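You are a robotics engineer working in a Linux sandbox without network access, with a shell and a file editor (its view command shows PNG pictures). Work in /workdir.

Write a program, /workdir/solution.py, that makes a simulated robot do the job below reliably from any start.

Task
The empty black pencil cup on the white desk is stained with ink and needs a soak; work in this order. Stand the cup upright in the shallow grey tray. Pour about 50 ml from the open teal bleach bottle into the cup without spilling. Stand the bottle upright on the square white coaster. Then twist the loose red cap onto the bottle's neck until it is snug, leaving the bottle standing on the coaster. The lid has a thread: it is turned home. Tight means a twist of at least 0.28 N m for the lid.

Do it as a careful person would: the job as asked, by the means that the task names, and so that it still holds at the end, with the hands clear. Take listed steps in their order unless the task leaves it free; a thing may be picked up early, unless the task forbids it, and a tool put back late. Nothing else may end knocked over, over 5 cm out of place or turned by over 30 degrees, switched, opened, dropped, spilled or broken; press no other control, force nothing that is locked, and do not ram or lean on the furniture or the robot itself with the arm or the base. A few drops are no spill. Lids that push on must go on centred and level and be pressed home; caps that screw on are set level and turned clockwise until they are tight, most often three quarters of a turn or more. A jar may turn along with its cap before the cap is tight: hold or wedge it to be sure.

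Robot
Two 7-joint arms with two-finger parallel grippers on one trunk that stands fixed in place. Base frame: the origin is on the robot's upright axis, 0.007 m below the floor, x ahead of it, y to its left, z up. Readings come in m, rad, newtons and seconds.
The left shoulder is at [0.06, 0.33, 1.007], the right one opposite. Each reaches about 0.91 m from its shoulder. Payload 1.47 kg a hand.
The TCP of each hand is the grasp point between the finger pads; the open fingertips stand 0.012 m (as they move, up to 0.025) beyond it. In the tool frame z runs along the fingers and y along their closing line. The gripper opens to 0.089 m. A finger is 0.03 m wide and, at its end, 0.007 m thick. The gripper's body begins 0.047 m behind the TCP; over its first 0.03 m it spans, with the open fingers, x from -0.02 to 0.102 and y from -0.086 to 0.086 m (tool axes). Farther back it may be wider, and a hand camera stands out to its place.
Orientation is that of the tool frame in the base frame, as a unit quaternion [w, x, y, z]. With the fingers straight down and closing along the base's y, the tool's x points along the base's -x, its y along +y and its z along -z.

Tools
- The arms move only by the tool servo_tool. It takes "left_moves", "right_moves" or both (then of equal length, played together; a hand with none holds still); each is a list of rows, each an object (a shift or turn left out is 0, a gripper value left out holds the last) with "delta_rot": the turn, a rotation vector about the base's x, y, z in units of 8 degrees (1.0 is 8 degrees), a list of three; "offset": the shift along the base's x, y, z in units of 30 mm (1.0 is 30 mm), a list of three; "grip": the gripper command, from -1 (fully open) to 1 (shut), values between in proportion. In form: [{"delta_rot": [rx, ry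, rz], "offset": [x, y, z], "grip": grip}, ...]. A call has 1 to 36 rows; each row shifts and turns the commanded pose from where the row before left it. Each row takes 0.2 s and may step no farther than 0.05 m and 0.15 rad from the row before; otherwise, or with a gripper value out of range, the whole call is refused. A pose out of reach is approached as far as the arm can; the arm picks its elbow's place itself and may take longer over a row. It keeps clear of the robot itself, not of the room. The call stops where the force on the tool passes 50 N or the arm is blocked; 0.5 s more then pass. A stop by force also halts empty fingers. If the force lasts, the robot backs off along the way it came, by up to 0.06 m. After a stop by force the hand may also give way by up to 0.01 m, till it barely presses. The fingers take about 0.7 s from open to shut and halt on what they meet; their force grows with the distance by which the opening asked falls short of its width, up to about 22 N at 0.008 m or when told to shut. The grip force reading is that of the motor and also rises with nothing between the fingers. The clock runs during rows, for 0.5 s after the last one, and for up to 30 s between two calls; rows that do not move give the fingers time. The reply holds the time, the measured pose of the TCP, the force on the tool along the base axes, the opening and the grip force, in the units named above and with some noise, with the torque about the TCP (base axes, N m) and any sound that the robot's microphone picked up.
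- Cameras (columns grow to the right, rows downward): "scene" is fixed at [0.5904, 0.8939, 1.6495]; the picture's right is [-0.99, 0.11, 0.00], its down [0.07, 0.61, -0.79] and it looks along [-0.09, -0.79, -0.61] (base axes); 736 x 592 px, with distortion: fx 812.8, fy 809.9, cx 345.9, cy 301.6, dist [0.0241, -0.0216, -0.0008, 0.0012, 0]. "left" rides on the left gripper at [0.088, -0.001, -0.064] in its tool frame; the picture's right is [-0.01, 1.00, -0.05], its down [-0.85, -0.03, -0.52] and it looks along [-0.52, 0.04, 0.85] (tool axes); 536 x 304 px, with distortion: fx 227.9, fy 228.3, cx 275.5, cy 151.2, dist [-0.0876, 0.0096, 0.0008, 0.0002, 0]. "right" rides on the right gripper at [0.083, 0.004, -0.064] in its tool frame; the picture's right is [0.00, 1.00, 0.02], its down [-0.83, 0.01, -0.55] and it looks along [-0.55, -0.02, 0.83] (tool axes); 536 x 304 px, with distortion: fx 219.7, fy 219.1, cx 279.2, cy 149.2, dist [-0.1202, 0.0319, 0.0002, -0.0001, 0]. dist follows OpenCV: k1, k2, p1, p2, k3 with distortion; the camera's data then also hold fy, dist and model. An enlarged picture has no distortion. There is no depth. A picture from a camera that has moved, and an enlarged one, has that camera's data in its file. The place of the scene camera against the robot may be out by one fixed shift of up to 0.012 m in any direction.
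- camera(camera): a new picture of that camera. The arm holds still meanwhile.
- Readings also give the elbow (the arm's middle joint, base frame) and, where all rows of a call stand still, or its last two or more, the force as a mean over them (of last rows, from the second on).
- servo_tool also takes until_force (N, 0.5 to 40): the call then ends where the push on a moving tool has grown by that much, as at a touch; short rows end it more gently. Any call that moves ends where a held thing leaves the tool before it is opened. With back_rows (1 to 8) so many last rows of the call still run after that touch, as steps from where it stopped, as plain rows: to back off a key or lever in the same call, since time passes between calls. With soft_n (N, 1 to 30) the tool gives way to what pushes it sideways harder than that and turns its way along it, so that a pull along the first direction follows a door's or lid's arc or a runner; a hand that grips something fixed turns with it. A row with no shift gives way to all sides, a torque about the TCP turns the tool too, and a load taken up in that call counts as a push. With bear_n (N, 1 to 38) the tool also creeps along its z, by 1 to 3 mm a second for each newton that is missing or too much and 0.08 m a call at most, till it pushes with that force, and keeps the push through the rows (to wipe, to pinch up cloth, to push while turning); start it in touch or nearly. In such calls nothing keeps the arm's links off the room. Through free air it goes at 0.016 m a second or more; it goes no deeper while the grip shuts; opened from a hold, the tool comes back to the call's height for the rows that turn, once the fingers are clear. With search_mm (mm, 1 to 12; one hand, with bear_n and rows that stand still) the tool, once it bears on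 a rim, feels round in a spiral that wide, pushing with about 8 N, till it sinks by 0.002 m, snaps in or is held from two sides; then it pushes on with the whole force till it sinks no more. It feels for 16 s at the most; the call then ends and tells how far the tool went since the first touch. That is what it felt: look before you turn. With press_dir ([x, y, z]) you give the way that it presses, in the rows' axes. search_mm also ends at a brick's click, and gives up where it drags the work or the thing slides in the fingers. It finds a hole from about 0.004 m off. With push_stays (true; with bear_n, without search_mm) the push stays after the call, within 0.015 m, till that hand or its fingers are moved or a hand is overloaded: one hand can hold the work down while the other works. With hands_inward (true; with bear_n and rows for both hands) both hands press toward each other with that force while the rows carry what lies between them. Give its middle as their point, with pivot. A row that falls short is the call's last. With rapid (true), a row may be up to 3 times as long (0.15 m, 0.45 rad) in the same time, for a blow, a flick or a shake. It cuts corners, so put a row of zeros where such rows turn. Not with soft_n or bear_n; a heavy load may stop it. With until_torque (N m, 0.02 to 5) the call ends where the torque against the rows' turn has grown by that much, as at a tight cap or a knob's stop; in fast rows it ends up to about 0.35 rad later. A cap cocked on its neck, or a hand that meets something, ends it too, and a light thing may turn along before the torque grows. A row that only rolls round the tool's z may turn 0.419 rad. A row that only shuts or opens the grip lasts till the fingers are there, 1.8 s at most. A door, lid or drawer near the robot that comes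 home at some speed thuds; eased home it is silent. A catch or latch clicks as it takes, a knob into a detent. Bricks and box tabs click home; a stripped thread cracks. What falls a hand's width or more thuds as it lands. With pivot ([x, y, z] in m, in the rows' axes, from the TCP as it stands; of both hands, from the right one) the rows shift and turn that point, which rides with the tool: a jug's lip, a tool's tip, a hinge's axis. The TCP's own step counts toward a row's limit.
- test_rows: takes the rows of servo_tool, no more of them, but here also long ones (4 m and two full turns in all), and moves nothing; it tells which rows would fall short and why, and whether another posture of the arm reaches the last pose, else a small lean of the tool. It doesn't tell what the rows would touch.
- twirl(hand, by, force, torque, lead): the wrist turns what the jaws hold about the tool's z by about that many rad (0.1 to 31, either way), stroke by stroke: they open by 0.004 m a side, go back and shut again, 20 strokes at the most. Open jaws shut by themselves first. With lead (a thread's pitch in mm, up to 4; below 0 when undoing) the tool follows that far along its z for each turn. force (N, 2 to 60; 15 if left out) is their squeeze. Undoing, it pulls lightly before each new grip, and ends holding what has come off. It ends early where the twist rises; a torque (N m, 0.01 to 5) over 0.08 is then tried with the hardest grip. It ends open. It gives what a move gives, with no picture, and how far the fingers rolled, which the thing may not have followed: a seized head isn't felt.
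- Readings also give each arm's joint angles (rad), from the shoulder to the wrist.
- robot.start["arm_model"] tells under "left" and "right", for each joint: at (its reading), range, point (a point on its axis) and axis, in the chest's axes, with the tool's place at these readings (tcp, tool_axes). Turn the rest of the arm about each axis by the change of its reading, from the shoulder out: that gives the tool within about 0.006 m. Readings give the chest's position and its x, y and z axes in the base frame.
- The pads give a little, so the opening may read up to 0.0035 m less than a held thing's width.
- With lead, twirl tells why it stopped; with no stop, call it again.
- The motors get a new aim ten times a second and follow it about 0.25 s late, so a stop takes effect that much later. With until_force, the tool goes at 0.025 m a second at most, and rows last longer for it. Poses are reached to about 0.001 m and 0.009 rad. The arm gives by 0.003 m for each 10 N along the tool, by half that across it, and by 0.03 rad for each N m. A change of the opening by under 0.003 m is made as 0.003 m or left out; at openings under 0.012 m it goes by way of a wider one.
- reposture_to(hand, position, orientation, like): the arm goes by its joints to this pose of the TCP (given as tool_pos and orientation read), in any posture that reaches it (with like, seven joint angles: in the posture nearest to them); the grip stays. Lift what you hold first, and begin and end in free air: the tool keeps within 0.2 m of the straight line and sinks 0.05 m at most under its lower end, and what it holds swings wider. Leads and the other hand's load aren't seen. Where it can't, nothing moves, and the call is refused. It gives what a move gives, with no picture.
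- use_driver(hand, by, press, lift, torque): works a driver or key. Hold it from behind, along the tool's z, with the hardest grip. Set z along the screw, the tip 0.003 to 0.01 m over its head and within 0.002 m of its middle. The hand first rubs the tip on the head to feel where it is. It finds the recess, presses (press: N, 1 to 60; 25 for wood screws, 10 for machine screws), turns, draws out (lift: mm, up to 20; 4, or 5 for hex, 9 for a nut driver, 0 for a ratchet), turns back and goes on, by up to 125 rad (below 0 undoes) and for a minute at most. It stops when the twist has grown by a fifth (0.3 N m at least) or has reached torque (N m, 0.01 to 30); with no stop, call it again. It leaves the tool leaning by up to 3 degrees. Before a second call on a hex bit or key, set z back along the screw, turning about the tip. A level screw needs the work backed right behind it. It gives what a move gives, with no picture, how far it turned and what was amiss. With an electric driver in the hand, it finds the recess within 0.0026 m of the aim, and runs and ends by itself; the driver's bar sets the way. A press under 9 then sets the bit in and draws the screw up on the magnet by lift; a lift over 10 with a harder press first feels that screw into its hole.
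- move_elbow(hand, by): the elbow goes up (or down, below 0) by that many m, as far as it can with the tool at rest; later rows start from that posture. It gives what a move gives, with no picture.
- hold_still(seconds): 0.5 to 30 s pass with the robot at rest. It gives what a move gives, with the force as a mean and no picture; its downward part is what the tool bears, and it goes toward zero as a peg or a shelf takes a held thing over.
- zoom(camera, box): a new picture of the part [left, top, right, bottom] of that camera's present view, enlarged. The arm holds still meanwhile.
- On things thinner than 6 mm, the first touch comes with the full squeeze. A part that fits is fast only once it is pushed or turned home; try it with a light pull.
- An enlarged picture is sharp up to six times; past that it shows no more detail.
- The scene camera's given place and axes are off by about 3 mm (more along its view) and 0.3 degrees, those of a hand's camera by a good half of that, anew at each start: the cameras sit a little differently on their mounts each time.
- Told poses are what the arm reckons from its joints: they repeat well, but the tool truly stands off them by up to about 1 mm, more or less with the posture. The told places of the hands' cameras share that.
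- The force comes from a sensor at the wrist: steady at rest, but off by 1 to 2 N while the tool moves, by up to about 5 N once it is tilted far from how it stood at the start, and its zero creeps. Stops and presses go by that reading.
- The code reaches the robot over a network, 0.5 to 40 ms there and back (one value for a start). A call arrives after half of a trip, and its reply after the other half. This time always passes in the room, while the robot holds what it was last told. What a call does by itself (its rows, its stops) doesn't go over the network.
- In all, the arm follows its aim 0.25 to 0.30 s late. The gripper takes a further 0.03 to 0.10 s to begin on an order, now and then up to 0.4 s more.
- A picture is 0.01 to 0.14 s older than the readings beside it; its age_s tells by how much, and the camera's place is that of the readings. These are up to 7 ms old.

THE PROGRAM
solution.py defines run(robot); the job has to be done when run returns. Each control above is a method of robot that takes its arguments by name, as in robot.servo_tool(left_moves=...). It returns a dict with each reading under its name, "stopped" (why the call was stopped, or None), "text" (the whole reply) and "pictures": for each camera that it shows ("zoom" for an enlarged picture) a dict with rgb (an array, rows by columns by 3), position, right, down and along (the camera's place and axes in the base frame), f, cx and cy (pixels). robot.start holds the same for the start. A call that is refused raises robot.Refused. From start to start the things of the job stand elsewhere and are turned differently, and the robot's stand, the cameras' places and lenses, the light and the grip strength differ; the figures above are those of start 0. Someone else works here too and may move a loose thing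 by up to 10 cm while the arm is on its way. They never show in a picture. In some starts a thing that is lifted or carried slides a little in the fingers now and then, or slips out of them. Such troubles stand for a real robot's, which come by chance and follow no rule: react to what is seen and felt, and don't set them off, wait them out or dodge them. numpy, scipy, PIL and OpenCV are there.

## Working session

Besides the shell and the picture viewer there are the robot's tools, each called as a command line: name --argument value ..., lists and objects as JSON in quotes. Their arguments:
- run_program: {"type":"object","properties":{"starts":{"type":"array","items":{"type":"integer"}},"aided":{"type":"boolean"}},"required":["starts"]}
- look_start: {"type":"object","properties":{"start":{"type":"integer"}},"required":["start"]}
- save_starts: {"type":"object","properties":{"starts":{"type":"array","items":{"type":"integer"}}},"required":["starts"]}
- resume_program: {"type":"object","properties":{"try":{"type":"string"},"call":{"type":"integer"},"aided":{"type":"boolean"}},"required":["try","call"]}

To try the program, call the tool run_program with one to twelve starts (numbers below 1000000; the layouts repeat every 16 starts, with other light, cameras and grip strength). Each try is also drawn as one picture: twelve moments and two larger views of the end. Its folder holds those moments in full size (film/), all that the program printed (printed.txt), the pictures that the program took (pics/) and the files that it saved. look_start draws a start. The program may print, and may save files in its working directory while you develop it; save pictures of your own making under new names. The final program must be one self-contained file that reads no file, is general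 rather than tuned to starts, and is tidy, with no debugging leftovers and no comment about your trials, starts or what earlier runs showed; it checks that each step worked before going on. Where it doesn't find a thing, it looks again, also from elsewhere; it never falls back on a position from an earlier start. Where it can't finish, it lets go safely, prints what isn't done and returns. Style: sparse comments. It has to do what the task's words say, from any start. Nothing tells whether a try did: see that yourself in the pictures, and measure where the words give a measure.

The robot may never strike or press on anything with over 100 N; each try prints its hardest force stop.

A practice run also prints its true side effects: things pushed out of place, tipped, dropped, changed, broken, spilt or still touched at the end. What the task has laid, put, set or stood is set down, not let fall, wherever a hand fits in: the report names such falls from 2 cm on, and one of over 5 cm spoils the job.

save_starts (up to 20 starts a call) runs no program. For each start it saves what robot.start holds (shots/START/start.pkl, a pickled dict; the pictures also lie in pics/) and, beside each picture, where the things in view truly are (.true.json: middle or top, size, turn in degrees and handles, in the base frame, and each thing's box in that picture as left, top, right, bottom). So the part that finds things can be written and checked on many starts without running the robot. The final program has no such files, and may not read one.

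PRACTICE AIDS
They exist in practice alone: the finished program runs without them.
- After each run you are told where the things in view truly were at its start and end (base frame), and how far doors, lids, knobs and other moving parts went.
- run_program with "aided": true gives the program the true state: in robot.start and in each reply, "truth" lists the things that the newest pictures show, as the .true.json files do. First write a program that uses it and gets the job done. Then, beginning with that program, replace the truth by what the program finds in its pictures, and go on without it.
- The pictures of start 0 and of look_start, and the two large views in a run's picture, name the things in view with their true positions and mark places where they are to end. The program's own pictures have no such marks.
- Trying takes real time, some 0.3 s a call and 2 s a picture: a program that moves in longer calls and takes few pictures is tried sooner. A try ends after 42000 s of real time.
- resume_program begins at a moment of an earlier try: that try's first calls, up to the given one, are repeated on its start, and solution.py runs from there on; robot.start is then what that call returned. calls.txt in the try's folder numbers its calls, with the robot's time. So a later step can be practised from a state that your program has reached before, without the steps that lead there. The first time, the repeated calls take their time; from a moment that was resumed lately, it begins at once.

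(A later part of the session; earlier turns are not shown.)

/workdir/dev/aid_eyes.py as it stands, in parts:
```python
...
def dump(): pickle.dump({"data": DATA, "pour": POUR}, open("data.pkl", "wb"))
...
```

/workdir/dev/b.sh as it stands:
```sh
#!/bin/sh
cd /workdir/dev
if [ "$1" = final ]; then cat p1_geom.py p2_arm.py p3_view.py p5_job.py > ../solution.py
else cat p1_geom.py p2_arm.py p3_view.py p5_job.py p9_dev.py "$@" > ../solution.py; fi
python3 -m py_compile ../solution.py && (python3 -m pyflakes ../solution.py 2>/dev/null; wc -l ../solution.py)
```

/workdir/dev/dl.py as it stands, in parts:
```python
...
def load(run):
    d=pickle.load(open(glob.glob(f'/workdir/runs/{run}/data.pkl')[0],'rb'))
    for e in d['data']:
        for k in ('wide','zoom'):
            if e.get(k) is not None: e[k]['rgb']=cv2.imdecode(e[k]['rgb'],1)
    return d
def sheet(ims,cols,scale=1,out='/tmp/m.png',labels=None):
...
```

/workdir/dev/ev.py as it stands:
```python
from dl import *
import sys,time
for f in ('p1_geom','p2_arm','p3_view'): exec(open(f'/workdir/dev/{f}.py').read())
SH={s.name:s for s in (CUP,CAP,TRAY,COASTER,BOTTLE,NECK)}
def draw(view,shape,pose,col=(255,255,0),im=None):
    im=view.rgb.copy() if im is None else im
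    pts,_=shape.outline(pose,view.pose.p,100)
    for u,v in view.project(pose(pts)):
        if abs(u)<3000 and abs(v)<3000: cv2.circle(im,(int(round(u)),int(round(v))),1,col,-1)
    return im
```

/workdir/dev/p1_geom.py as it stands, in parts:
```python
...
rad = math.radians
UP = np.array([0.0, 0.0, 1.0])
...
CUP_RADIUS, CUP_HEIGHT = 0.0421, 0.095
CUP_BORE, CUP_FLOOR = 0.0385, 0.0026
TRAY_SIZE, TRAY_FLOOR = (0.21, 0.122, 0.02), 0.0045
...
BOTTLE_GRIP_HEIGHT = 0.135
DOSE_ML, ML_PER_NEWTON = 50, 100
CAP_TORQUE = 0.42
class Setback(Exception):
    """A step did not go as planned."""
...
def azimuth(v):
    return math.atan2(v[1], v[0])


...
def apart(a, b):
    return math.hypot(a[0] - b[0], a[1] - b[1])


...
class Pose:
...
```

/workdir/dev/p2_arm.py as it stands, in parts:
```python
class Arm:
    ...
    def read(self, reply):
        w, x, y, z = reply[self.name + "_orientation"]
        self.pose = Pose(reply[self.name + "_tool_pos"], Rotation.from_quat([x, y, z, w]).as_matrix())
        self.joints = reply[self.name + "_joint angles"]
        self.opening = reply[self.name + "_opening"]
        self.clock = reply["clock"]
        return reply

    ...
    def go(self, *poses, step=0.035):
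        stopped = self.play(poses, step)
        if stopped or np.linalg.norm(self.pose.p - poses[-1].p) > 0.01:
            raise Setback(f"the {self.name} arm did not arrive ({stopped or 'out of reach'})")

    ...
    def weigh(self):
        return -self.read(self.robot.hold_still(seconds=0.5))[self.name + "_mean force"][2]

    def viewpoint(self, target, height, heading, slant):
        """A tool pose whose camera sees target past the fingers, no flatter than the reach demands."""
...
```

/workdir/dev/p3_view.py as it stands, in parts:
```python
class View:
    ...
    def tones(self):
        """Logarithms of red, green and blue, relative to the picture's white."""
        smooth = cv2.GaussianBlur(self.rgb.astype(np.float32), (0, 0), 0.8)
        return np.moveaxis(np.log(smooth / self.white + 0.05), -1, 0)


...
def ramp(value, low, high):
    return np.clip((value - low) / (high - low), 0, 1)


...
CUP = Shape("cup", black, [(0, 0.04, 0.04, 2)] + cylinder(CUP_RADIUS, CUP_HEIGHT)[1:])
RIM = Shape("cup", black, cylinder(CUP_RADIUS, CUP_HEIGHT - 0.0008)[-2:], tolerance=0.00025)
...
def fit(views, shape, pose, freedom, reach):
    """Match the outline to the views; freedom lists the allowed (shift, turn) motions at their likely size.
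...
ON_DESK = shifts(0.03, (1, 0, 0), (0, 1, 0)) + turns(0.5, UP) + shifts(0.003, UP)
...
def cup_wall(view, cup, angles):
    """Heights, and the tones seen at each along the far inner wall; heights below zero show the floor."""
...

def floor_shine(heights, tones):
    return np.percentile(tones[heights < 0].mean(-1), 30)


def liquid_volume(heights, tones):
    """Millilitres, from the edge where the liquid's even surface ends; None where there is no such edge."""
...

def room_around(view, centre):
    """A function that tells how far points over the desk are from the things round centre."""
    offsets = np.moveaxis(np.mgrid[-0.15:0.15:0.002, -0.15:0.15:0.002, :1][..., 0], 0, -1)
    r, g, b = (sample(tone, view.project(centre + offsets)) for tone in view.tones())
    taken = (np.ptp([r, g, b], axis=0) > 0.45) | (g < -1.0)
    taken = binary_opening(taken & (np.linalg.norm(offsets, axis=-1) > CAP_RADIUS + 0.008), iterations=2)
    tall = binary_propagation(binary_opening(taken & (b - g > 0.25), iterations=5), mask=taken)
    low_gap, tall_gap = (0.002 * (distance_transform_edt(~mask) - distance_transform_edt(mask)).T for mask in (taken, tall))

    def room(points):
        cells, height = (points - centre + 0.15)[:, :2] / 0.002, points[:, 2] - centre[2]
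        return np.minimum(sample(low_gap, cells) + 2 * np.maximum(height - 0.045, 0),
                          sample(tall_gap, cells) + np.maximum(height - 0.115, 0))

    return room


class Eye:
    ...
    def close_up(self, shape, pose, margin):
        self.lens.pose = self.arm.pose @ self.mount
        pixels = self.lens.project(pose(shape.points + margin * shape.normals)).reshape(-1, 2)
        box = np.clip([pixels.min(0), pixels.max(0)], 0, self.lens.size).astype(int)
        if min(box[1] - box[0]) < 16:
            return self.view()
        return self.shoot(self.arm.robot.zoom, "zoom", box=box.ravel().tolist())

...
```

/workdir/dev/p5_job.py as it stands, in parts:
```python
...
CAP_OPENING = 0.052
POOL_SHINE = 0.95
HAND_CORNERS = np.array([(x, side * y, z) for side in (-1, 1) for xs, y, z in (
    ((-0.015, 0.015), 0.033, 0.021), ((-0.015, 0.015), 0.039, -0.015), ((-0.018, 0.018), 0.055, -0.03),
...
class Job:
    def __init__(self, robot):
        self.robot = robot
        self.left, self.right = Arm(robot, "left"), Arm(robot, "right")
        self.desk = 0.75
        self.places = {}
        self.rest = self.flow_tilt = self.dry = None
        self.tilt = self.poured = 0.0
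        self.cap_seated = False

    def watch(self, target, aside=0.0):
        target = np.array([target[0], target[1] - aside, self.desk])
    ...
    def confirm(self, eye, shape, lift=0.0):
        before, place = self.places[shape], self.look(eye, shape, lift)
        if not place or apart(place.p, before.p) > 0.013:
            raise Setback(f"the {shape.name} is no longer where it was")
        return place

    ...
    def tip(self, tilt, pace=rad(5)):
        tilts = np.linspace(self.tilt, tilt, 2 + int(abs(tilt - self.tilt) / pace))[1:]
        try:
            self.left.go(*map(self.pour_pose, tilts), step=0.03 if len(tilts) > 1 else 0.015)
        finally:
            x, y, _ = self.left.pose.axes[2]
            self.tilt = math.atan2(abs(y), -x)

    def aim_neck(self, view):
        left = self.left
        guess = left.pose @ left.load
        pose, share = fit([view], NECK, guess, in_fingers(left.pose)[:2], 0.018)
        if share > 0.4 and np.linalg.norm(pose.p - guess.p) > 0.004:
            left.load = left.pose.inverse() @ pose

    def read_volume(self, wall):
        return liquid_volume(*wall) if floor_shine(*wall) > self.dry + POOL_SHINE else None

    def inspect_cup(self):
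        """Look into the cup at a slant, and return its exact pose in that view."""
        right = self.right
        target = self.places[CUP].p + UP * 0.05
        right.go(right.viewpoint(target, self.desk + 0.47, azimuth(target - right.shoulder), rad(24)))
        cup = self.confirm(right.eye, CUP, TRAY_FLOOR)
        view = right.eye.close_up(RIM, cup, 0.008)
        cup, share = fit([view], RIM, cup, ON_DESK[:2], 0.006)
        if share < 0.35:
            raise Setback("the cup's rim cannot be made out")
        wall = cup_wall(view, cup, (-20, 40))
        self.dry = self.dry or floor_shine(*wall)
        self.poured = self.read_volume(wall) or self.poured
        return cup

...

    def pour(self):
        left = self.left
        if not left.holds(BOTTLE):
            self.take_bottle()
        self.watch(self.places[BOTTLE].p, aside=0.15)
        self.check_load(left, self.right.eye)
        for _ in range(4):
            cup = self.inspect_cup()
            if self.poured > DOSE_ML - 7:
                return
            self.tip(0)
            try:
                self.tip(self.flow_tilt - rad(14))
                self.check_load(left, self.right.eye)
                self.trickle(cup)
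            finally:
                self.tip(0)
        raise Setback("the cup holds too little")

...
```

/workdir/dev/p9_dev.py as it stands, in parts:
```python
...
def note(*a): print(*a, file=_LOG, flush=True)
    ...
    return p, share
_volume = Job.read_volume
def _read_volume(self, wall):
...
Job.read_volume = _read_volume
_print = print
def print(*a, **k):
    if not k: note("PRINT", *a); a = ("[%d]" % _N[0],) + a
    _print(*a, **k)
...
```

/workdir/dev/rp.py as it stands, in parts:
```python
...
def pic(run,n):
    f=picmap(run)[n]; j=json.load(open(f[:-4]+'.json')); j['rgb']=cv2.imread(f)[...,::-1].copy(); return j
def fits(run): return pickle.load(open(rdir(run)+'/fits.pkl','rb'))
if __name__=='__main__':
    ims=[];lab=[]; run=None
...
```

resume_program --try "023_start4" --call 192 --aided true

```text
start 4: the program ran to its end; ended at 271 s after 15 calls; force stops 0; side effects: desk cup tipped; spilled 51 ml or g; desk cup is still touched; something was spilt; picture: runs/025_start4/film.png
truly, at the start (base frame, m): pencil cup middle [0.784, 0.159, 0.805], turned -104.0 degrees; stone tray middle [0.601, 0.097, 0.768], turned -88.0 degrees; bleach bottle middle [0.58, -0.079, 0.889], turned 93.0 degrees; transfer coaster middle [0.587, -0.185, 0.761], turned -89.0 degrees
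truly, at the end (base frame, m): pencil cup middle [0.551, 0.245, 0.986], turned 139.0 degrees; stone tray middle [0.601, 0.097, 0.768], turned -88.0 degrees; bleach bottle middle [0.587, -0.187, 0.896], turned 156.0 degrees; transfer coaster middle [0.587, -0.185, 0.761], turned -90.0 degrees; lid middle [0.587, -0.187, 1.017], turned -46.0 degrees; desk lamp middle [0.75, 0.226, 0.917], turned -93.0 degrees; cd player play button middle [0.715, 0.063, 0.861], slid to -0.0 (shut 0.0, open 0.003); cd player skip button middle [0.714, 0.037, 0.861], slid to -0.0 (shut 0.0, open 0.003); desk lamp power switch middle [0.698, 0.274, 0.792], turned to -0.0 degrees (shut 0.0, open 50.0); cd player stop button middle [0.709, -0.047, 0.861], slid to -0.0 (shut 0.0, open 0.003); cd player lid middle [0.794, -0.002, 0.888], turned to -0.0 degrees (shut 0.0, open 85.0); cd player middle [0.781, -0.001, 0.814], turned -93.0 degrees; desk drawer middle [0.663, 0.183, 0.646], slid to 0.0 (shut 0.0, open 0.3); soap dispenser pump middle [0.729, 0.505, 0.845], slid to -0.0 (shut 0.0, open 0.013); headset middle [0.594, 0.533, 0.767], turned -85.0 degrees; soap dispenser middle [0.732, 0.495, 0.758], turned -73.0 degrees
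truly, parts that move: cd player stop button slides from 0 (shut) to 3 (open) mm: -0 at the start, -0 to -0 on the way, -0 at the end; cd player skip button slides from 0 (shut) to 3 (open) mm: -0 at the start, -0 to -0 on the way, -0 at the end; cd player lid turns from 0 (shut) to 85 (open) degrees: -0 at the start, -0 to -0 on the way, -0 at the end; cd player play button slides from 0 (shut) to 3 (open) mm: -0 at the start, -0 to -0 on the way, -0 at the end; desk lamp power switch turns from 0 (shut) to 50 (open) degrees: -0 at the start, -0 to -0 on the way, -0 at the end; desk drawer slides from 0 (shut) to 300 (open) mm: 0 at the start, 0 to 0 on the way, 0 at the end; soap dispenser pump slides from 0 (shut) to 13 (open) mm: -0 at the start, -0 to -0 on the way, -0 at the end
['stopped', 'text', 'clock', 'chest position', 'chest axes', '4.63 times; it has an f, cx and cy of its own', 'truth', 'pictures', 'arm_model']
{'name': 'pencil cup', 'centre': [0.598, 0.097, 0.809], 'size': [0.086, 0.084, 0.095], 'yaw': -105.0, 'tilt': 0, 'foot_top_z': [0.762, 0.857]} {'name': 'bleach bottle', 'centre': [0.587, -0.187, 0.896], 'size': [0.088, 0.07, 0.263], 'yaw': 156.0, 'tilt': 0, 'foot_top_z': [0.765, 1.028]}
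None
0.0109 [-0.555, 0.548, 1.136, 2.304, -2.082, 1.03, -0.887]
None [-2.56, 0.229, 3.06, 2.539, -1.944, 0.737, -3.063]
{'name': 'pencil cup', 'centre': [0.551, 0.245, 0.986], 'size': [0.086, 0.084, 0.095], 'yaw': 139.0, 'tilt': 108, 'foot_top_z': [0.918, 1.054]}
```

```bash
cd /workdir/dev; ./b.sh; ls -la --time-style=full-iso ../runs | tail -7; python3 - <<'E'
from rp import *
ims=[]
for r in '024_start8','025_start4':
    fs=sorted(glob.glob(f'/workdir/runs/{r}/pics/*left.png')); ims.append(cv2.imread(fs[-1])[...,::-1].copy())
sheet(ims,2,1)
E
```

```text
1087 ../solution.py
drwxr-xr-x  4 agent agent 4096 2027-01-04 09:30:11.205078257 +0000 022_start5
drwxr-xr-x  4 agent agent 4096 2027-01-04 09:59:07.409151487 +0000 023_start4
drwxr-xr-x  4 agent agent 4096 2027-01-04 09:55:19.229141863 +0000 023_start7
drwxr-xr-x  4 agent agent 4096 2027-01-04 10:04:13.125164382 +0000 023_start8
drwxr-xr-x  4 agent agent 4096 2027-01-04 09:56:15.361144230 +0000 023_start9
drwxr-xr-x  4 agent agent 4096 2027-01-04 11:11:37.133334951 +0000 024_start8
drwxr-xr-x  4 agent agent 4096 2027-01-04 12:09:51.497482338 +0000 025_start4
```

View /tmp/m.png

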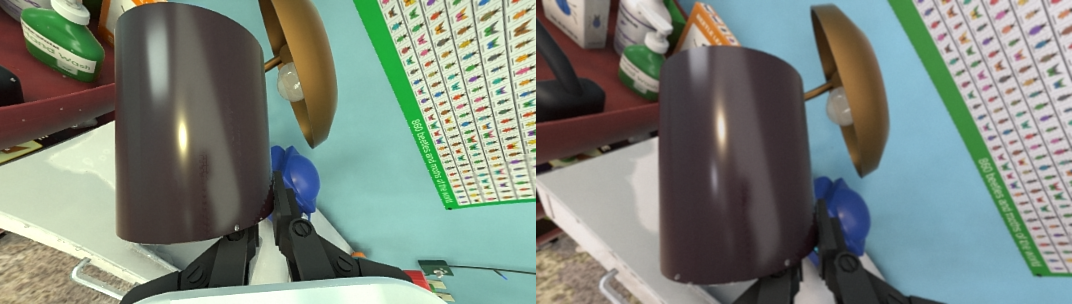

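```bash
cd /workdir/dev && cat > e10.py <<'E'
from rp import *
def walls(r):
    c=f'/tmp/walls_{r}.pkl'
    if not os.path.exists(c):
        out=[];cup=None
        for f in fits(r):
            if f['shape']=='RIM':
                V=View(pic(r,f['n'])); cup,q=fit([V],RIM,Pose(*f['guess']),ON_DESK[:2],.006)
                out.append((f['n'],f['where'].endswith('inspect_cup'),pic(r,f['n']),cup.p))
        pickle.dump(out,open(c,'wb'))
    return pickle.load(open(c,'rb'))
def lv(h,t,th=.16,q=50):
    surface=np.median(t[h<-0.004],(0,1))
    off=np.linalg.norm(t-surface,axis=-1)>th
    off[h<-0.004]=False; off[-1]=True
    e=h[off.argmax(0)]*math.pi*CUP_BORE**2*1e6
    return np.percentile(e,q), np.subtract(*np.percentile(e,(75,25)))
if __name__=='__main__':
  for r in sys.argv[1:]:
    print('==',r)
    for n,rest,p,c in walls(r):
        V=View(p); h,t=cup_wall(V,Pose(c),(-5,45))
        if floor_shine(h,t)<-1.4: continue
        o=liquid_volume(h,t)
        print(n,'*' if rest else ' ','old',o and round(o),' '.join('%5.1f(%2.0f)'%lv(h,t,th) for th in (.15,.22,.3)), ' '.join('%5.1f(%2.0f)'%lv(*cup_wall(V,Pose(c),(-35,35)),th) for th in (.15,.22,.3)) if rest else '')
E
python3 e10.py 022_start2 022_start5 023_start4 023_start7 023_start8 023_start9
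```

```text
== 022_start2
106   old None -14.4( 6) -13.0( 9) -11.6(13) 
109   old 29  17.2(44)  26.1(79)  27.0(88) 
112   old 27 -17.7(20)   7.5(34)  15.8(39) 
115   old 42 -17.7(12)   7.5(58)  37.7(69) 
118   old 53  39.6(53)  44.2(55)  48.4(55) 
122 * old 52  43.3( 9)  47.5(17)  48.4(20)  34.0(11)  35.9(15)  37.3(15)
== 022_start5
112   old 15  -1.9(24)   6.1(34)  12.6(35) 
115   old None -15.8(28) -12.1(43)  -8.4(64) 
122 * old 27  14.4(11)  17.2(19)  26.1(18)   7.5(11)   9.3(12)  13.0(17)
128   old 27  18.2(39)  24.7(55)  42.8(87) 
131   old 30  18.2(44)  25.1(43)  27.0(49) 
134   old 33  29.3(51)  31.2(47)  33.1(44) 
137   old 33  28.4(49)  29.8(50)  31.7(50) 
140   old 34  28.9(49)  30.7(51)  32.1(52) 
143   old 36  -4.2(53)  21.0(52)  31.7(46) 
146   old 44 -14.4(22) -10.2(33)  -7.9(50) 
149   old 47   7.0(62)  12.6(64)  16.3(61) 
156 * old 53  42.4(14)  50.8(14)  51.7(12)  34.0(12)  36.3(19)  38.2(19)
== 023_start4
109   old None   8.4(10)   9.8(10)  11.2(30) 
112   old None  -6.5(20)  -1.9(25)   4.2(31) 
115   old 25  15.4(37)  18.6(40)  21.0(42) 
118   old 25  -3.7(33)  12.1(40)  15.4(42) 
121   old 26  21.4(43)  25.1(36)  26.1( 5) 
124   old 31   1.4(42)  17.7(48)  26.5(53) 
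127   old 22  25.6(25)  27.9(27)  29.8(36) 
130   old 53 -17.7( 0) -17.7( 1) -12.1(66) 
134 * old 52  42.8(10)  47.5(12)  50.3(13)  35.4(10)  37.7(11)  39.1(15)
== 023_start7
106   old 41 -17.7( 0) -12.1(45)  36.3(67) 
109   old 20 -17.7( 0) -17.7( 0) -17.7( 0) 
112   old 39  26.5(53)  37.3(88)  38.6(94) 
116 * old 47  34.9(12)  41.9(20)  44.7(22)  25.1(14)  27.0(17)  29.3(20)
== 023_start8
107   old 20   8.4(23)  10.7(19)  15.8(11) 
110   old None -17.7( 7) -14.4(14) -10.2(21) 
113   old None   4.2(20)   6.5(17)   7.9( 8) 
116   old 15   6.5(29)  11.2(14)  14.9( 6) 
120 * old 24  13.0( 9)  15.8( 9)  20.5( 9)   8.8( 6)  10.2( 7)  12.1(11)
126   old 18   8.8(18)  14.9(10)  15.8( 9) 
129   old 16   6.5( 8)  10.2( 8)  14.0(11) 
132   old 20  15.8( 4)  18.2( 3)  19.6( 3) 
135   old None   6.5(12)   9.3( 9)  14.0(11) 
138   old 22  13.0(31)  14.9(32)  19.6(29) 
141   old 32  23.3(47)  25.6(47)  28.9(45) 
144   old 45  -5.1(58)  38.6(59)  40.0(61) 
148 * old 49  37.7( 9)  40.0(10)  45.2(10)  32.6( 6)  34.5( 6)  36.3(10)
== 023_start9
109   old None -17.7( 0) -17.7( 0) -17.7( 0) 
119 * old None -15.8(10) -12.1(16)  -9.8(19) -15.4( 6) -12.1(13)  -9.3(14)
```

```bash
cd /workdir/dev && cat > sub.py <<'E'
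def sub(f,a,b):
    s=open(f).read(); assert s.count(a)==1,(f,a,s.count(a)); open(f,'w').write(s.replace(a,b))
def block(f,start,end,new):
    s=open(f).read(); i=s.index(start); j=s.index(end,i+1) if end else len(s); open(f,'w').write(s[:i]+new+s[j:])
E
python3 - <<'E'
from sub import *
sub('p1_geom.py','0.0385, 0.0026','0.0385, 0.003')
sub('p1_geom.py','DOSE_ML, ML_PER_NEWTON = 50, 100','DOSE_ML, PUDDLE_ML, ML_PER_NEWTON = 50, 10, 100')
block('p3_view.py','def floor_shine','def room_around','''def floor_shine(heights, tones, share=10):
    return np.percentile(tones[heights < -0.003].mean(-1), share)


def liquid_volume(heights, tones):
    """Millilitres, from the edge where the liquid's even surface ends; None where there is no such edge."""
    surface = np.median(tones[heights < 0], (0, 1))
    even = ramp(np.linalg.norm(tones - surface, axis=-1), 0.7, 0.3).mean(1)
    if even[abs(heights - 0.001) < 0.001].mean() < 0.5:
        return PUDDLE_ML
    even_below = np.convolve(even, np.ones(25) / 25)[:len(even) - 8]
    edge = np.tanh(np.linalg.norm(tones[8:] - tones[:-8], axis=-1) / 0.3).mean(1)
    score = edge * even_below * (heights[4:-4] > 0)
    depth = heights[4 + score.argmax()]
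    return max(PUDDLE_ML, depth * math.pi * CUP_BORE ** 2 * 1e6) if score.max() > 0.4 else None


''')
sub('p5_job.py','POOL_SHINE = 0.95\n','')
block('p5_job.py','    def read_volume','    def pour(self)','''    def pooled(self, wall):
        return floor_shine(*wall) > self.dry + 1.25

    def inspect_cup(self):
        """Look into the cup at a slant, and return its exact pose in that view."""
        right = self.right
        target = self.places[CUP].p + UP * 0.05
        right.go(right.viewpoint(target, self.desk + 0.47, azimuth(target - right.shoulder), rad(24)))
        cup = self.confirm(right.eye, CUP, TRAY_FLOOR)
        view = right.eye.close_up(RIM, cup, 0.008)
        cup, share = fit([view], RIM, cup, ON_DESK[:2], 0.006)
        if share < 0.35:
            raise Setback("the cup's rim cannot be made out")
        wall = cup_wall(view, cup, (-20, 40))
        self.dry = self.dry or floor_shine(*wall)
        self.poured = (liquid_volume(*wall) or self.poured) if self.pooled(wall) else self.weighed
        return cup

    def trickle(self, cup):
        """Tip in small steps until the level in the cup, or failing that the lost weight, makes the dose."""
        left, eye = self.left, self.right.eye
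        wet, full, weights = self.poured > 0, [], []
        tilt, rate = self.flow_tilt, 1.0
        while tilt < rad(104):
            since = left.clock
            tilt += rad(0.7 if not wet else 0.3 if rate < 2 else 0.08)
            self.tip(tilt, rad(1.5))
            self.flow_tilt = max(self.flow_tilt, tilt - rad(0.7))
            weights.append(left.weigh())
            view = eye.close_up(RIM, cup, 0.016)
            rim, share = fit([view], RIM, cup, ON_DESK[:2], 0.006)
            if share < 0.25 or apart(rim.p, cup.p) > 0.002:
                raise Setback("the cup has moved")
            wall = cup_wall(view, cup, (5, 45))
            if not wet or len(full) < 3:
                full.append(weights[-1])
            wet = wet or floor_shine(*wall, 60) > self.dry + 0.5
            if self.pooled(wall) or self.poured > 2 * PUDDLE_ML:
                if self.poured < PUDDLE_ML:
                    self.poured, rate = PUDDLE_ML, 3.0
                # The stream ruffles the surface; a reading that no flow could explain is passed over.
                lapse = left.clock - since
                flow = ((liquid_volume(*wall) or math.inf) - self.poured) / lapse
                flow = flow if -2 < flow < 10 else rate
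                self.poured, rate = self.poured + flow * lapse, max(1.0, (rate + flow) / 2)
                wait = (DOSE_ML - self.poured) / rate - 0.2
                if wait < 1.5:
                    return time.sleep(max(wait, 0))
            elif len(weights) > len(full) + 2:
                lost = (np.mean(full) - np.mean(weights[-3:])) * ML_PER_NEWTON
                if lost > DOSE_ML:
                    self.poured = self.weighed = lost
                    return None
            self.aim_neck(view)
        raise Setback("too little runs from the bottle")

''')
sub('p5_job.py','DOSE_ML - 7','DOSE_ML - 5')
block('p9_dev.py','_volume = Job','_print = print','''_pooled = Job.pooled
def _log_pooled(self, wall):
    p = _pooled(self, wall); v = liquid_volume(*wall)
    note("    level", (v and round(v, 1)) if p else "-", "raw", v, "shine %.2f/%.2f" % (floor_shine(*wall), floor_shine(*wall, 60)), "tilt %.2f" % math.degrees(self.tilt), "poured %.1f" % self.poured)
    return p
Job.pooled = _log_pooled
''')
E
./b.sh; python3 - <<'E'
from e10 import *
for r in '022_start2 022_start5 023_start4 023_start7 023_start8 023_start9'.split():
    out=[];dry=None
    for n,rest,p,c in walls(r):
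        w=cup_wall(View(p),Pose(c),(-20,40) if rest else (5,45)); dry=dry or floor_shine(*w); v=liquid_volume(*w)
        out.append((str(v and round(v)) if floor_shine(*w)>dry+1.25 else 'w' if floor_shine(*w,60)>dry+.5 else '-')+'*'*rest)
    print(r,' '.join(out))
E
```

```text
1085 ../solution.py
022_start2 -* - - - - - - w w w w 10 24 16 41 55 49*
022_start5 -* - - - - - - - w w w 13 67 24* 26 28 31 32 32 34 43 46 50*
023_start4 -* - - - - - - - w w w 10 10 22 23 24 28 26 52 49*
023_start7 -* - - - - - w w w w w 39 20 36 43*
023_start8 -* - - - - - w w w w 15 10 10 14 21* 16 13 19 12 24 31 41 47*
023_start9 -* - - - - - w w w - w w w 10*
```

```bash
cd /workdir/dev && python3 - <<'E'
from sub import *
sub('p5_job.py','if self.pooled(wall) else self.weighed','if self.pooled(wall) else 0.0')
block('p5_job.py','            elif len(weights) > len(full) + 2:','            self.aim_neck','''            elif len(weights) > len(full) + 2 and (np.mean(full) - np.mean(weights[-3:])) * ML_PER_NEWTON > DOSE_ML:
                self.unseen_doses += 1
                return None
''')
sub('p5_job.py','''            self.tip(0)
            try:
''','''            if self.unseen_doses > 1:
                raise Setback("the bottle gets lighter, but nothing shows in the cup")
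            self.tip(0)
            try:
''')
sub('p5_job.py','''        self.cap_seated = False

''','''        self.unseen_doses = 0
        self.cap_seated = False

''')
sub('p5_job.py','''            if not wet or len(full) < 3:
                full.append(weights[-1])
''','')
sub('p5_job.py','wet, full, weights = self.poured > 0, [], []','wet, weights = self.poured > 0, []')
sub('p5_job.py','len(weights) > len(full) + 2 and (np.mean(full) - np.mean(weights[-3:]))','len(weights) > 5 and (np.mean(weights[:-3]) - np.mean(weights[-3:]))')
E
./b.sh
```

```text
1084 ../solution.py
```

run_program --starts '[10,11,12,13,14,15,16,17,19,22]' --aided true

```text
start 10: the program ran to its end; ended at 228 s after 192 calls; force stops 0; side effects: none; picture: runs/026_start10/film.png
truly, at the start (base frame, m): pencil cup middle [0.806, 0.149, 0.805], turned -98.0 degrees; stone tray middle [0.63, 0.077, 0.767], turned -96.0 degrees; bleach bottle middle [0.618, -0.095, 0.889], turned 70.0 degrees; transfer coaster middle [0.599, -0.205, 0.761], turned -7.0 degrees
truly, at the end (base frame, m): pencil cup middle [0.63, 0.081, 0.809], turned -88.0 degrees; stone tray middle [0.63, 0.077, 0.767], turned -96.0 degrees; bleach bottle middle [0.598, -0.207, 0.896], turned -15.0 degrees; transfer coaster middle [0.599, -0.205, 0.761], turned -7.0 degrees; lid middle [0.598, -0.207, 1.017], turned -32.0 degrees; cd player stop button middle [0.742, -0.056, 0.861], slid to -0.0 (shut 0.0, open 0.003); book middle [0.636, -0.389, 0.761], turned -75.0 degrees; book middle [0.712, -0.362, 0.791], turned -73.0 degrees; book middle [0.704, -0.374, 0.775], turned -83.0 degrees; cd player skip button middle [0.748, 0.027, 0.861], slid to -0.0 (shut 0.0, open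 0.003); cd player play button middle [0.75, 0.053, 0.861], slid to -0.0 (shut 0.0, open 0.003); cd player middle [0.815, -0.012, 0.814], turned -94.0 degrees; cd player lid middle [0.828, -0.013, 0.887], turned to -0.0 degrees (shut 0.0, open 85.0)
truly, parts that move: cd player stop button slides from 0 (shut) to 3 (open) mm: -0 at the start, -0 to -0 on the way, -0 at the end; cd player skip button slides from 0 (shut) to 3 (open) mm: -0 at the start, -0 to -0 on the way, -0 at the end; cd player play button slides from 0 (shut) to 3 (open) mm: -0 at the start, -0 to -0 on the way, -0 at the end; cd player lid turns from 0 (shut) to 85 (open) degrees: -0 at the start, -0 to -0 on the way, -0 at the end; desk lamp power switch turns from 0 (shut) to 50 (open) degrees: -0 at the start, -0 to -0 on the way, -0 at the end; desk drawer slides from 0 (shut) to 300 (open) mm: 0 at the start, 0 to 0 on the way, 0 at the end; soap dispenser pump slides from 0 (shut) to 13 (open) mm: -0 at the start, -0 to -0 on the way, -0 at the end; shampoo pump bottle pump slides from 0 (shut) to 13 (open) mm: -0 at the start, -0 to -0 on the way, -0 at the end
[192] Done; the cup holds about 55 ml.

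start 11: the program ran to its end; ended at 241 s after 186 calls; force stops 0; side effects: none; picture: runs/026_start11/film.png
truly, at the start (base frame, m): pencil cup middle [0.813, 0.197, 0.793], turned -91.0 degrees; stone tray middle [0.602, 0.142, 0.755], turned -82.0 degrees; bleach bottle middle [0.597, -0.055, 0.877], turned 62.0 degrees; transfer coaster middle [0.602, -0.166, 0.749], turned -83.0 degrees
truly, at the end (base frame, m): pencil cup middle [0.6, 0.144, 0.797], turned -94.0 degrees; stone tray middle [0.602, 0.142, 0.755], turned -82.0 degrees; bleach bottle middle [0.607, -0.165, 0.884], turned -23.0 degrees; transfer coaster middle [0.602, -0.166, 0.749], turned -83.0 degrees; lid middle [0.607, -0.165, 1.005], turned -20.0 degrees; cd player stop button middle [0.746, -0.005, 0.849], slid to -0.0 (shut 0.0, open 0.003); book middle [0.642, -0.356, 0.749], turned -73.0 degrees; book middle [0.717, -0.326, 0.779], turned -71.0 degrees; book middle [0.71, -0.338, 0.763], turned -81.0 degrees; cd player skip button middle [0.747, 0.079, 0.849], slid to -0.0 (shut 0.0, open 0.003); cd player play button middle [0.747, 0.105, 0.849], slid to -0.0 (shut 0.0, open 0.003); cd player middle [0.816, 0.044, 0.802], turned -90.0 degrees; cd player lid middle [0.829, 0.044, 0.876], turned to -0.0 degrees (shut 0.0, open 85.0)
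truly, parts that move: cd player stop button slides from 0 (shut) to 3 (open) mm: -0 at the start, -0 to -0 on the way, -0 at the end; cd player skip button slides from 0 (shut) to 3 (open) mm: -0 at the start, -0 to -0 on the way, -0 at the end; cd player lid turns from 0 (shut) to 85 (open) degrees: -0 at the start, -0 to -0 on the way, -0 at the end; cd player play button slides from 0 (shut) to 3 (open) mm: -0 at the start, -0 to -0 on the way, -0 at the end; desk lamp power switch turns from 0 (shut) to 50 (open) degrees: -0 at the start, -0 to -0 on the way, -0 at the end; desk drawer slides from 0 (shut) to 300 (open) mm: 0 at the start, 0 to 0 on the way, 0 at the end; soap dispenser pump slides from 0 (shut) to 13 (open) mm: -0 at the start, -0 to -0 on the way, -0 at the end; alarm clock hour button slides from 0 (shut) to 3 (open) mm: -0 at the start, -0 to -0 on the way, -0 at the end
[186] Done; the cup holds about 63 ml.

start 12: the program ran to its end; ended at 78 s after 70 calls; force stops 0; side effects: none; picture: runs/026_start12/film.png
truly, at the start (base frame, m): pencil cup middle [0.792, 0.247, 0.803], turned -87.0 degrees; stone tray middle [0.606, 0.221, 0.766], turned -86.0 degrees; bleach bottle middle [0.648, -0.009, 0.887], turned 112.0 degrees; transfer coaster middle [0.601, -0.135, 0.759], turned -88.0 degrees
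truly, at the end (base frame, m): pencil cup middle [0.601, 0.224, 0.807], turned -90.0 degrees; stone tray middle [0.606, 0.221, 0.766], turned -86.0 degrees; bleach bottle middle [0.648, -0.009, 0.887], turned 112.0 degrees; transfer coaster middle [0.601, -0.135, 0.759], turned -88.0 degrees; cd player stop button middle [0.744, 0.036, 0.859], slid to -0.0 (shut 0.0, open 0.003); cd player skip button middle [0.743, 0.12, 0.859], slid to -0.0 (shut 0.0, open 0.003); cd player lid middle [0.826, 0.087, 0.886], turned to -0.0 degrees (shut 0.0, open 85.0); cd player play button middle [0.742, 0.146, 0.859], slid to -0.0 (shut 0.0, open 0.003); cd player middle [0.812, 0.087, 0.812], turned -89.0 degrees; lid middle [0.783, -0.127, 0.77], turned -127.0 degrees; desk lamp middle [0.767, 0.312, 0.915], turned -89.0 degrees; book middle [0.713, -0.289, 0.79], turned -85.0 degrees; desk lamp power switch middle [0.711, 0.356, 0.79], turned to -0.0 degrees (shut 0.0, open 50.0); book middle [0.703, -0.299, 0.774], turned -95.0 degrees; book middle [0.633, -0.3, 0.76], turned -87.0 degrees
truly, parts that move: cd player stop button slides from 0 (shut) to 3 (open) mm: -0 at the start, -0 to -0 on the way, -0 at the end; cd player skip button slides from 0 (shut) to 3 (open) mm: -0 at the start, -0 to -0 on the way, -0 at the end; cd player lid turns from 0 (shut) to 85 (open) degrees: -0 at the start, -0 to -0 on the way, -0 at the end; cd player play button slides from 0 (shut) to 3 (open) mm: -0 at the start, -0 to -0 on the way, -0 at the end; desk lamp power switch turns from 0 (shut) to 50 (open) degrees: -0 at the start, -0 to -0 on the way, -0 at the end; desk drawer slides from 0 (shut) to 300 (open) mm: 0 at the start, 0 to 0 on the way, 0 at the end; soap dispenser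 pump slides from 0 (shut) to 13 (open) mm: -0 at the start, -0 to -0 on the way, -0 at the end; shampoo pump bottle pump slides from 0 (shut) to 13 (open) mm: -0 at the start, -0 to -0 on the way, -0 at the end
[44] Setback: the right arm did not arrive (out of reach).
[50] Setback: the right arm did not arrive (out of reach).
[56] Setback: the right arm did not arrive (out of reach).
[62] Setback: the right arm did not arrive (out of reach).
[68] Setback: the right arm did not arrive (out of reach).
[70] Not done: pour 50 ml into the cup; stand the bottle on the coaster; twist the cap tight; leave the bottle standing on the coaster.

start 13: the program ran to its end; ended at 236 s after 199 calls; force stops 0; side effects: none; picture: runs/026_start13/film.png
truly, at the start (base frame, m): pencil cup middle [0.807, 0.194, 0.796], turned -103.0 degrees; stone tray middle [0.627, 0.136, 0.758], turned -87.0 degrees; bleach bottle middle [0.645, -0.054, 0.88], turned 72.0 degrees; transfer coaster middle [0.667, -0.168, 0.752], turned 108.0 degrees
truly, at the end (base frame, m): pencil cup middle [0.626, 0.138, 0.8], turned -104.0 degrees; stone tray middle [0.627, 0.136, 0.758], turned -87.0 degrees; bleach bottle middle [0.669, -0.166, 0.887], turned -13.0 degrees; transfer coaster middle [0.668, -0.167, 0.752], turned 108.0 degrees; lid middle [0.669, -0.166, 1.008], turned -46.0 degrees; cd player stop button middle [0.746, -0.013, 0.852], slid to -0.0 (shut 0.0, open 0.003); book middle [0.639, -0.35, 0.752], turned -75.0 degrees; book middle [0.715, -0.322, 0.782], turned -73.0 degrees; book middle [0.708, -0.334, 0.766], turned -83.0 degrees; cd player skip button middle [0.748, 0.071, 0.852], slid to -0.0 (shut 0.0, open 0.003); cd player play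 button middle [0.749, 0.097, 0.852], slid to -0.0 (shut 0.0, open 0.003); cd player lid middle [0.83, 0.035, 0.879], turned to -0.0 degrees (shut 0.0, open 85.0); cd player middle [0.816, 0.035, 0.805], turned -91.0 degrees
truly, parts that move: cd player stop button slides from 0 (shut) to 3 (open) mm: -0 at the start, -0 to -0 on the way, -0 at the end; cd player skip button slides from 0 (shut) to 3 (open) mm: -0 at the start, -0 to -0 on the way, -0 at the end; cd player lid turns from 0 (shut) to 85 (open) degrees: -0 at the start, -0 to -0 on the way, -0 at the end; cd player play button slides from 0 (shut) to 3 (open) mm: -0 at the start, -0 to -0 on the way, -0 at the end; desk lamp power switch turns from 0 (shut) to 50 (open) degrees: -0 at the start, -0 to -0 on the way, -0 at the end; desk drawer slides from 0 (shut) to 300 (open) mm: 0 at the start, 0 to 0 on the way, 0 at the end; soap dispenser pump slides from 0 (shut) to 13 (open) mm: -0 at the start, -0 to -0 on the way, -0 at the end; alarm clock hour button slides from 0 (shut) to 3 (open) mm: -0 at the start, -0 to -0 on the way, -0 at the end
[199] Done; the cup holds about 65 ml.

start 14: the program ran to its end; ended at 221 s after 171 calls; force stops 0; side effects: none; picture: runs/026_start14/film.png
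truly, at the start (base frame, m): pencil cup middle [0.767, 0.159, 0.799], turned -77.0 degrees; stone tray middle [0.606, 0.061, 0.762], turned -84.0 degrees; bleach bottle middle [0.615, -0.103, 0.883], turned -159.0 degrees; transfer coaster middle [0.641, -0.2, 0.755], turned -76.0 degrees
truly, at the end (base frame, m): pencil cup middle [0.604, 0.063, 0.803], turned -79.0 degrees; stone tray middle [0.606, 0.061, 0.762], turned -84.0 degrees; bleach bottle middle [0.641, -0.203, 0.89], turned 163.0 degrees; transfer coaster middle [0.642, -0.2, 0.755], turned -76.0 degrees; lid middle [0.641, -0.203, 1.011], turned 5.0 degrees; cd player stop button middle [0.739, -0.045, 0.855], slid to -0.0 (shut 0.0, open 0.003); cd player skip button middle [0.733, 0.039, 0.855], slid to -0.0 (shut 0.0, open 0.003); book middle [0.668, -0.382, 0.756], turned -73.0 degrees; book middle [0.743, -0.351, 0.786], turned -71.0 degrees; cd player play button middle [0.731, 0.065, 0.855], slid to -0.0 (shut 0.0, open 0.003); book middle [0.736, -0.363, 0.77], turned -81.0 degrees; cd player lid middle [0.818, 0.011, 0.882], turned to -0.0 degrees (shut 0.0, open 85.0); cd player middle [0.804, 0.01, 0.808], turned -86.0 degrees
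truly, parts that move: cd player stop button slides from 0 (shut) to 3 (open) mm: -0 at the start, -0 to -0 on the way, -0 at the end; cd player skip button slides from 0 (shut) to 3 (open) mm: -0 at the start, -0 to -0 on the way, -0 at the end; cd player play button slides from 0 (shut) to 3 (open) mm: -0 at the start, -0 to -0 on the way, -0 at the end; cd player lid turns from 0 (shut) to 85 (open) degrees: -0 at the start, -0 to -0 on the way, -0 at the end; desk lamp power switch turns from 0 (shut) to 50 (open) degrees: -0 at the start, -0 to -0 on the way, -0 at the end; soap dispenser pump slides from 0 (shut) to 13 (open) mm: -0 at the start, -0 to -0 on the way, -0 at the end; desk drawer slides from 0 (shut) to 300 (open) mm: 0 at the start, 0 to 0 on the way, 0 at the end; shampoo pump bottle pump slides from 0 (shut) to 13 (open) mm: -0 at the start, -0 to -0 on the way, -0 at the end
[171] Done; the cup holds about 57 ml.

start 15: the program ran to its end; ended at 250 s after 196 calls; force stops 0; side effects: none; picture: runs/026_start15/film.png
truly, at the start (base frame, m): pencil cup middle [0.801, 0.122, 0.789], turned -113.0 degrees; stone tray middle [0.613, 0.069, 0.752], turned -94.0 degrees; bleach bottle middle [0.537, -0.109, 0.873], turned -110.0 degrees; transfer coaster middle [0.533, -0.224, 0.745], turned -98.0 degrees
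truly, at the end (base frame, m): pencil cup middle [0.614, 0.072, 0.793], turned -117.0 degrees; stone tray middle [0.613, 0.069, 0.752], turned -94.0 degrees; bleach bottle middle [0.534, -0.225, 0.88], turned 149.0 degrees; transfer coaster middle [0.534, -0.224, 0.745], turned -98.0 degrees; lid middle [0.534, -0.225, 1.001], turned -54.0 degrees; book middle [0.561, -0.397, 0.746], turned -94.0 degrees; cd player stop button middle [0.712, -0.078, 0.845], slid to -0.0 (shut 0.0, open 0.003); book middle [0.642, -0.396, 0.776], turned -92.0 degrees; book middle [0.631, -0.405, 0.76], turned -102.0 degrees; cd player skip button middle [0.721, 0.006, 0.845], slid to -0.0 (shut 0.0, open 0.003); cd player play button middle [0.724, 0.032, 0.845], slid to -0.0 (shut 0.0, open 0.003); cd player lid middle [0.8, -0.037, 0.872], turned to -0.0 degrees (shut 0.0, open 85.0); cd player middle [0.786, -0.035, 0.798], turned -96.0 degrees
truly, parts that move: cd player stop button slides from 0 (shut) to 3 (open) mm: -0 at the start, -0 to -0 on the way, -0 at the end; cd player skip button slides from 0 (shut) to 3 (open) mm: -0 at the start, -0 to -0 on the way, -0 at the end; cd player lid turns from 0 (shut) to 85 (open) degrees: -0 at the start, -0 to -0 on the way, -0 at the end; cd player play button slides from 0 (shut) to 3 (open) mm: -0 at the start, -0 to -0 on the way, -0 at the end; desk lamp power switch turns from 0 (shut) to 50 (open) degrees: -0 at the start, -0 to -0 on the way, -0 at the end; desk drawer slides from 0 (shut) to 300 (open) mm: 0 at the start, 0 to 0 on the way, 0 at the end; soap dispenser pump slides from 0 (shut) to 13 (open) mm: -0 at the start, -0 to -0 on the way, -0 at the end; alarm clock alarm switch turns from 0 (shut) to 50 (open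) degrees: 0 at the start, 0 to 0 on the way, 0 at the end
[196] Done; the cup holds about 51 ml.

start 16: the program ran to its end; ended at 255 s after 211 calls; force stops 0; side effects: none; picture: runs/026_start16/film.png
truly, at the start (base frame, m): pencil cup middle [0.822, 0.175, 0.804], turned -99.0 degrees; stone tray middle [0.621, 0.104, 0.767], turned -94.0 degrees; bleach bottle middle [0.615, -0.082, 0.888], turned -21.0 degrees; transfer coaster middle [0.593, -0.177, 0.76], turned -103.0 degrees
truly, at the end (base frame, m): pencil cup middle [0.621, 0.105, 0.808], turned -100.0 degrees; stone tray middle [0.621, 0.104, 0.767], turned -94.0 degrees; bleach bottle middle [0.593, -0.177, 0.895], turned -17.0 degrees; transfer coaster middle [0.593, -0.178, 0.76], turned -103.0 degrees; lid middle [0.593, -0.177, 1.016], turned -24.0 degrees; cd player stop button middle [0.74, -0.031, 0.86], slid to -0.0 (shut 0.0, open 0.003); book middle [0.622, -0.371, 0.761], turned -104.0 degrees; cd player skip button middle [0.747, 0.053, 0.86], slid to -0.0 (shut 0.0, open 0.003); cd player play button middle [0.749, 0.079, 0.86], slid to -0.0 (shut 0.0, open 0.003); book middle [0.702, -0.383, 0.791], turned -102.0 degrees; book middle [0.689, -0.39, 0.775], turned -112.0 degrees; cd player middle [0.813, 0.014, 0.813], turned -95.0 degrees; cd player lid middle [0.826, 0.013, 0.887], turned to -0.0 degrees (shut 0.0, open 85.0)
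truly, parts that move: cd player stop button slides from 0 (shut) to 3 (open) mm: -0 at the start, -0 to -0 on the way, -0 at the end; cd player skip button slides from 0 (shut) to 3 (open) mm: -0 at the start, -0 to -0 on the way, -0 at the end; cd player lid turns from 0 (shut) to 85 (open) degrees: -0 at the start, -0 to -0 on the way, -0 at the end; cd player play button slides from 0 (shut) to 3 (open) mm: -0 at the start, -0 to -0 on the way, -0 at the end; desk lamp power switch turns from 0 (shut) to 50 (open) degrees: -0 at the start, -0 to -0 on the way, -0 at the end; desk drawer slides from 0 (shut) to 300 (open) mm: 0 at the start, 0 to 0 on the way, 0 at the end; soap dispenser pump slides from 0 (shut) to 13 (open) mm: -0 at the start, -0 to -0 on the way, -0 at the end; alarm clock hour button slides from 0 (shut) to 3 (open) mm: -0 at the start, -0 to -0 on the way, -0 at the end
[211] Done; the cup holds about 59 ml.

start 17: the program ran to its end; ended at 225 s after 188 calls; force stops 0; side effects: none; picture: runs/026_start17/film.png
truly, at the start (base frame, m): pencil cup middle [0.768, 0.247, 0.793], turned -76.0 degrees; stone tray middle [0.589, 0.226, 0.755], turned 101.0 degrees; bleach bottle middle [0.614, 0.012, 0.877], turned 174.0 degrees; transfer coaster middle [0.619, -0.139, 0.749], turned -67.0 degrees
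truly, at the end (base frame, m): pencil cup middle [0.589, 0.228, 0.797], turned -79.0 degrees; stone tray middle [0.589, 0.226, 0.755], turned 101.0 degrees; bleach bottle middle [0.619, -0.142, 0.884], turned 171.0 degrees; transfer coaster middle [0.619, -0.139, 0.749], turned -67.0 degrees; lid middle [0.619, -0.142, 1.005], turned 93.0 degrees; cd player stop button middle [0.732, 0.033, 0.849], slid to -0.0 (shut 0.0, open 0.003); book middle [0.648, -0.311, 0.749], turned -83.0 degrees; book middle [0.727, -0.294, 0.779], turned -81.0 degrees; cd player skip button middle [0.724, 0.117, 0.849], slid to -0.0 (shut 0.0, open 0.003); book middle [0.718, -0.304, 0.763], turned -91.0 degrees; cd player play button middle [0.722, 0.143, 0.849], slid to -0.0 (shut 0.0, open 0.003); cd player lid middle [0.809, 0.09, 0.875], turned to -0.0 degrees (shut 0.0, open 85.0); cd player middle [0.796, 0.089, 0.802], turned -85.0 degrees
truly, parts that move: cd player stop button slides from 0 (shut) to 3 (open) mm: -0 at the start, -0 to -0 on the way, -0 at the end; cd player skip button slides from 0 (shut) to 3 (open) mm: -0 at the start, -0 to -0 on the way, -0 at the end; cd player lid turns from 0 (shut) to 85 (open) degrees: -0 at the start, -0 to -0 on the way, -0 at the end; cd player play button slides from 0 (shut) to 3 (open) mm: -0 at the start, -0 to -0 on the way, -0 at the end; desk lamp power switch turns from 0 (shut) to 50 (open) degrees: -0 at the start, -0 to -0 on the way, -0 at the end; desk drawer slides from 0 (shut) to 300 (open) mm: 0 at the start, 0 to 0 on the way, 0 at the end; soap dispenser pump slides from 0 (shut) to 13 (open) mm: -0 at the start, -0 to -0 on the way, -0 at the end; shampoo pump bottle pump slides from 0 (shut) to 13 (open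) mm: -0 at the start, -0 to -0 on the way, -0 at the end
[188] Done; the cup holds about 54 ml.

start 19: the program ran to its end; ended at 263 s after 211 calls; force stops 0; side effects: none; picture: runs/026_start19/film.png
truly, at the start (base frame, m): pencil cup middle [0.82, 0.165, 0.791], turned -84.0 degrees; stone tray middle [0.648, 0.145, 0.753], turned -85.0 degrees; bleach bottle middle [0.605, -0.073, 0.874], turned -142.0 degrees; transfer coaster middle [0.656, -0.195, 0.746], turned 163.0 degrees
truly, at the end (base frame, m): pencil cup middle [0.649, 0.15, 0.795], turned -89.0 degrees; stone tray middle [0.648, 0.145, 0.753], turned -85.0 degrees; bleach bottle middle [0.656, -0.196, 0.881], turned 164.0 degrees; lid middle [0.656, -0.196, 1.003], turned -1.0 degrees; cd player stop button middle [0.757, -0.038, 0.846], slid to -0.0 (shut 0.0, open 0.003); book middle [0.651, -0.395, 0.747], turned -83.0 degrees; cd player skip button middle [0.763, 0.046, 0.846], slid to -0.0 (shut 0.0, open 0.003); book middle [0.73, -0.378, 0.777], turned -81.0 degrees; book middle [0.721, -0.389, 0.761], turned -91.0 degrees; cd player play button middle [0.765, 0.072, 0.846], slid to -0.0 (shut 0.0, open 0.003); cd player lid middle [0.843, 0.006, 0.873], turned to -0.0 degrees (shut 0.0, open 85.0); cd player middle [0.83, 0.007, 0.799], turned -94.0 degrees
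truly, parts that move: cd player stop button slides from 0 (shut) to 3 (open) mm: -0 at the start, -0 to -0 on the way, -0 at the end; cd player skip button slides from 0 (shut) to 3 (open) mm: -0 at the start, -0 to -0 on the way, -0 at the end; cd player play button slides from 0 (shut) to 3 (open) mm: -0 at the start, -0 to -0 on the way, -0 at the end; cd player lid turns from 0 (shut) to 85 (open) degrees: -0 at the start, -0 to -0 on the way, -0 at the end; desk lamp power switch turns from 0 (shut) to 50 (open) degrees: -0 at the start, -0 to -0 on the way, -0 at the end; desk drawer slides from 0 (shut) to 300 (open) mm: 0 at the start, 0 to 0 on the way, 0 at the end; soap dispenser pump slides from 0 (shut) to 13 (open) mm: -0 at the start, -0 to -0 on the way, -0 at the end; shampoo pump bottle pump slides from 0 (shut) to 13 (open) mm: -0 at the start, -0 to -0 on the way, -0 at the end
[211] Done; the cup holds about 49 ml.

start 22: the program ran to its end; ended at 249 s after 201 calls; force stops 0; side effects: none; picture: runs/026_start22/film.png
truly, at the start (base frame, m): pencil cup middle [0.827, 0.058, 0.796], turned -104.0 degrees; stone tray middle [0.619, 0.001, 0.758], turned -96.0 degrees; bleach bottle middle [0.648, -0.188, 0.88], turned -2.0 degrees; transfer coaster middle [0.575, -0.289, 0.752], turned -95.0 degrees
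truly, at the end (base frame, m): pencil cup middle [0.618, 0.004, 0.8], turned -93.0 degrees; stone tray middle [0.619, 0.001, 0.758], turned -96.0 degrees; bleach bottle middle [0.575, -0.291, 0.887], turned -19.0 degrees; transfer coaster middle [0.575, -0.289, 0.752], turned -95.0 degrees; lid middle [0.575, -0.291, 1.008], turned -58.0 degrees; cd player stop button middle [0.738, -0.134, 0.852], slid to -0.0 (shut 0.0, open 0.003); book middle [0.598, -0.468, 0.752], turned -87.0 degrees; book middle [0.678, -0.457, 0.782], turned -85.0 degrees; book middle [0.668, -0.467, 0.766], turned -95.0 degrees; cd player skip button middle [0.746, -0.05, 0.852], slid to -0.0 (shut 0.0, open 0.003); cd player play button middle [0.749, -0.024, 0.852], slid to -0.0 (shut 0.0, open 0.003); cd player middle [0.811, -0.091, 0.805], turned -96.0 degrees; cd player lid middle [0.825, -0.092, 0.879], turned to -0.0 degrees (shut 0.0, open 85.0)
truly, parts that move: cd player stop button slides from 0 (shut) to 3 (open) mm: -0 at the start, -0 to -0 on the way, -0 at the end; cd player skip button slides from 0 (shut) to 3 (open) mm: -0 at the start, -0 to -0 on the way, -0 at the end; cd player play button slides from 0 (shut) to 3 (open) mm: -0 at the start, -0 to -0 on the way, -0 at the end; cd player lid turns from 0 (shut) to 85 (open) degrees: -0 at the start, -0 to -0 on the way, -0 at the end; desk lamp power switch turns from 0 (shut) to 50 (open) degrees: -0 at the start, -0 to -0 on the way, -0 at the end; desk drawer slides from 0 (shut) to 300 (open) mm: 0 at the start, 0 to 0 on the way, 0 at the end; soap dispenser pump slides from 0 (shut) to 13 (open) mm: -0 at the start, -0 to -0 on the way, -0 at the end; alarm clock hour button slides from 0 (shut) to 3 (open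) mm: -0 at the start, -0 to -0 on the way, -0 at the end
[25] Setback: the left arm did not arrive (stopped in row 7 (left hand): the held thing left the tool; the commanded pose is now the measured one).
[201] Done; the cup holds about 48 ml.
```

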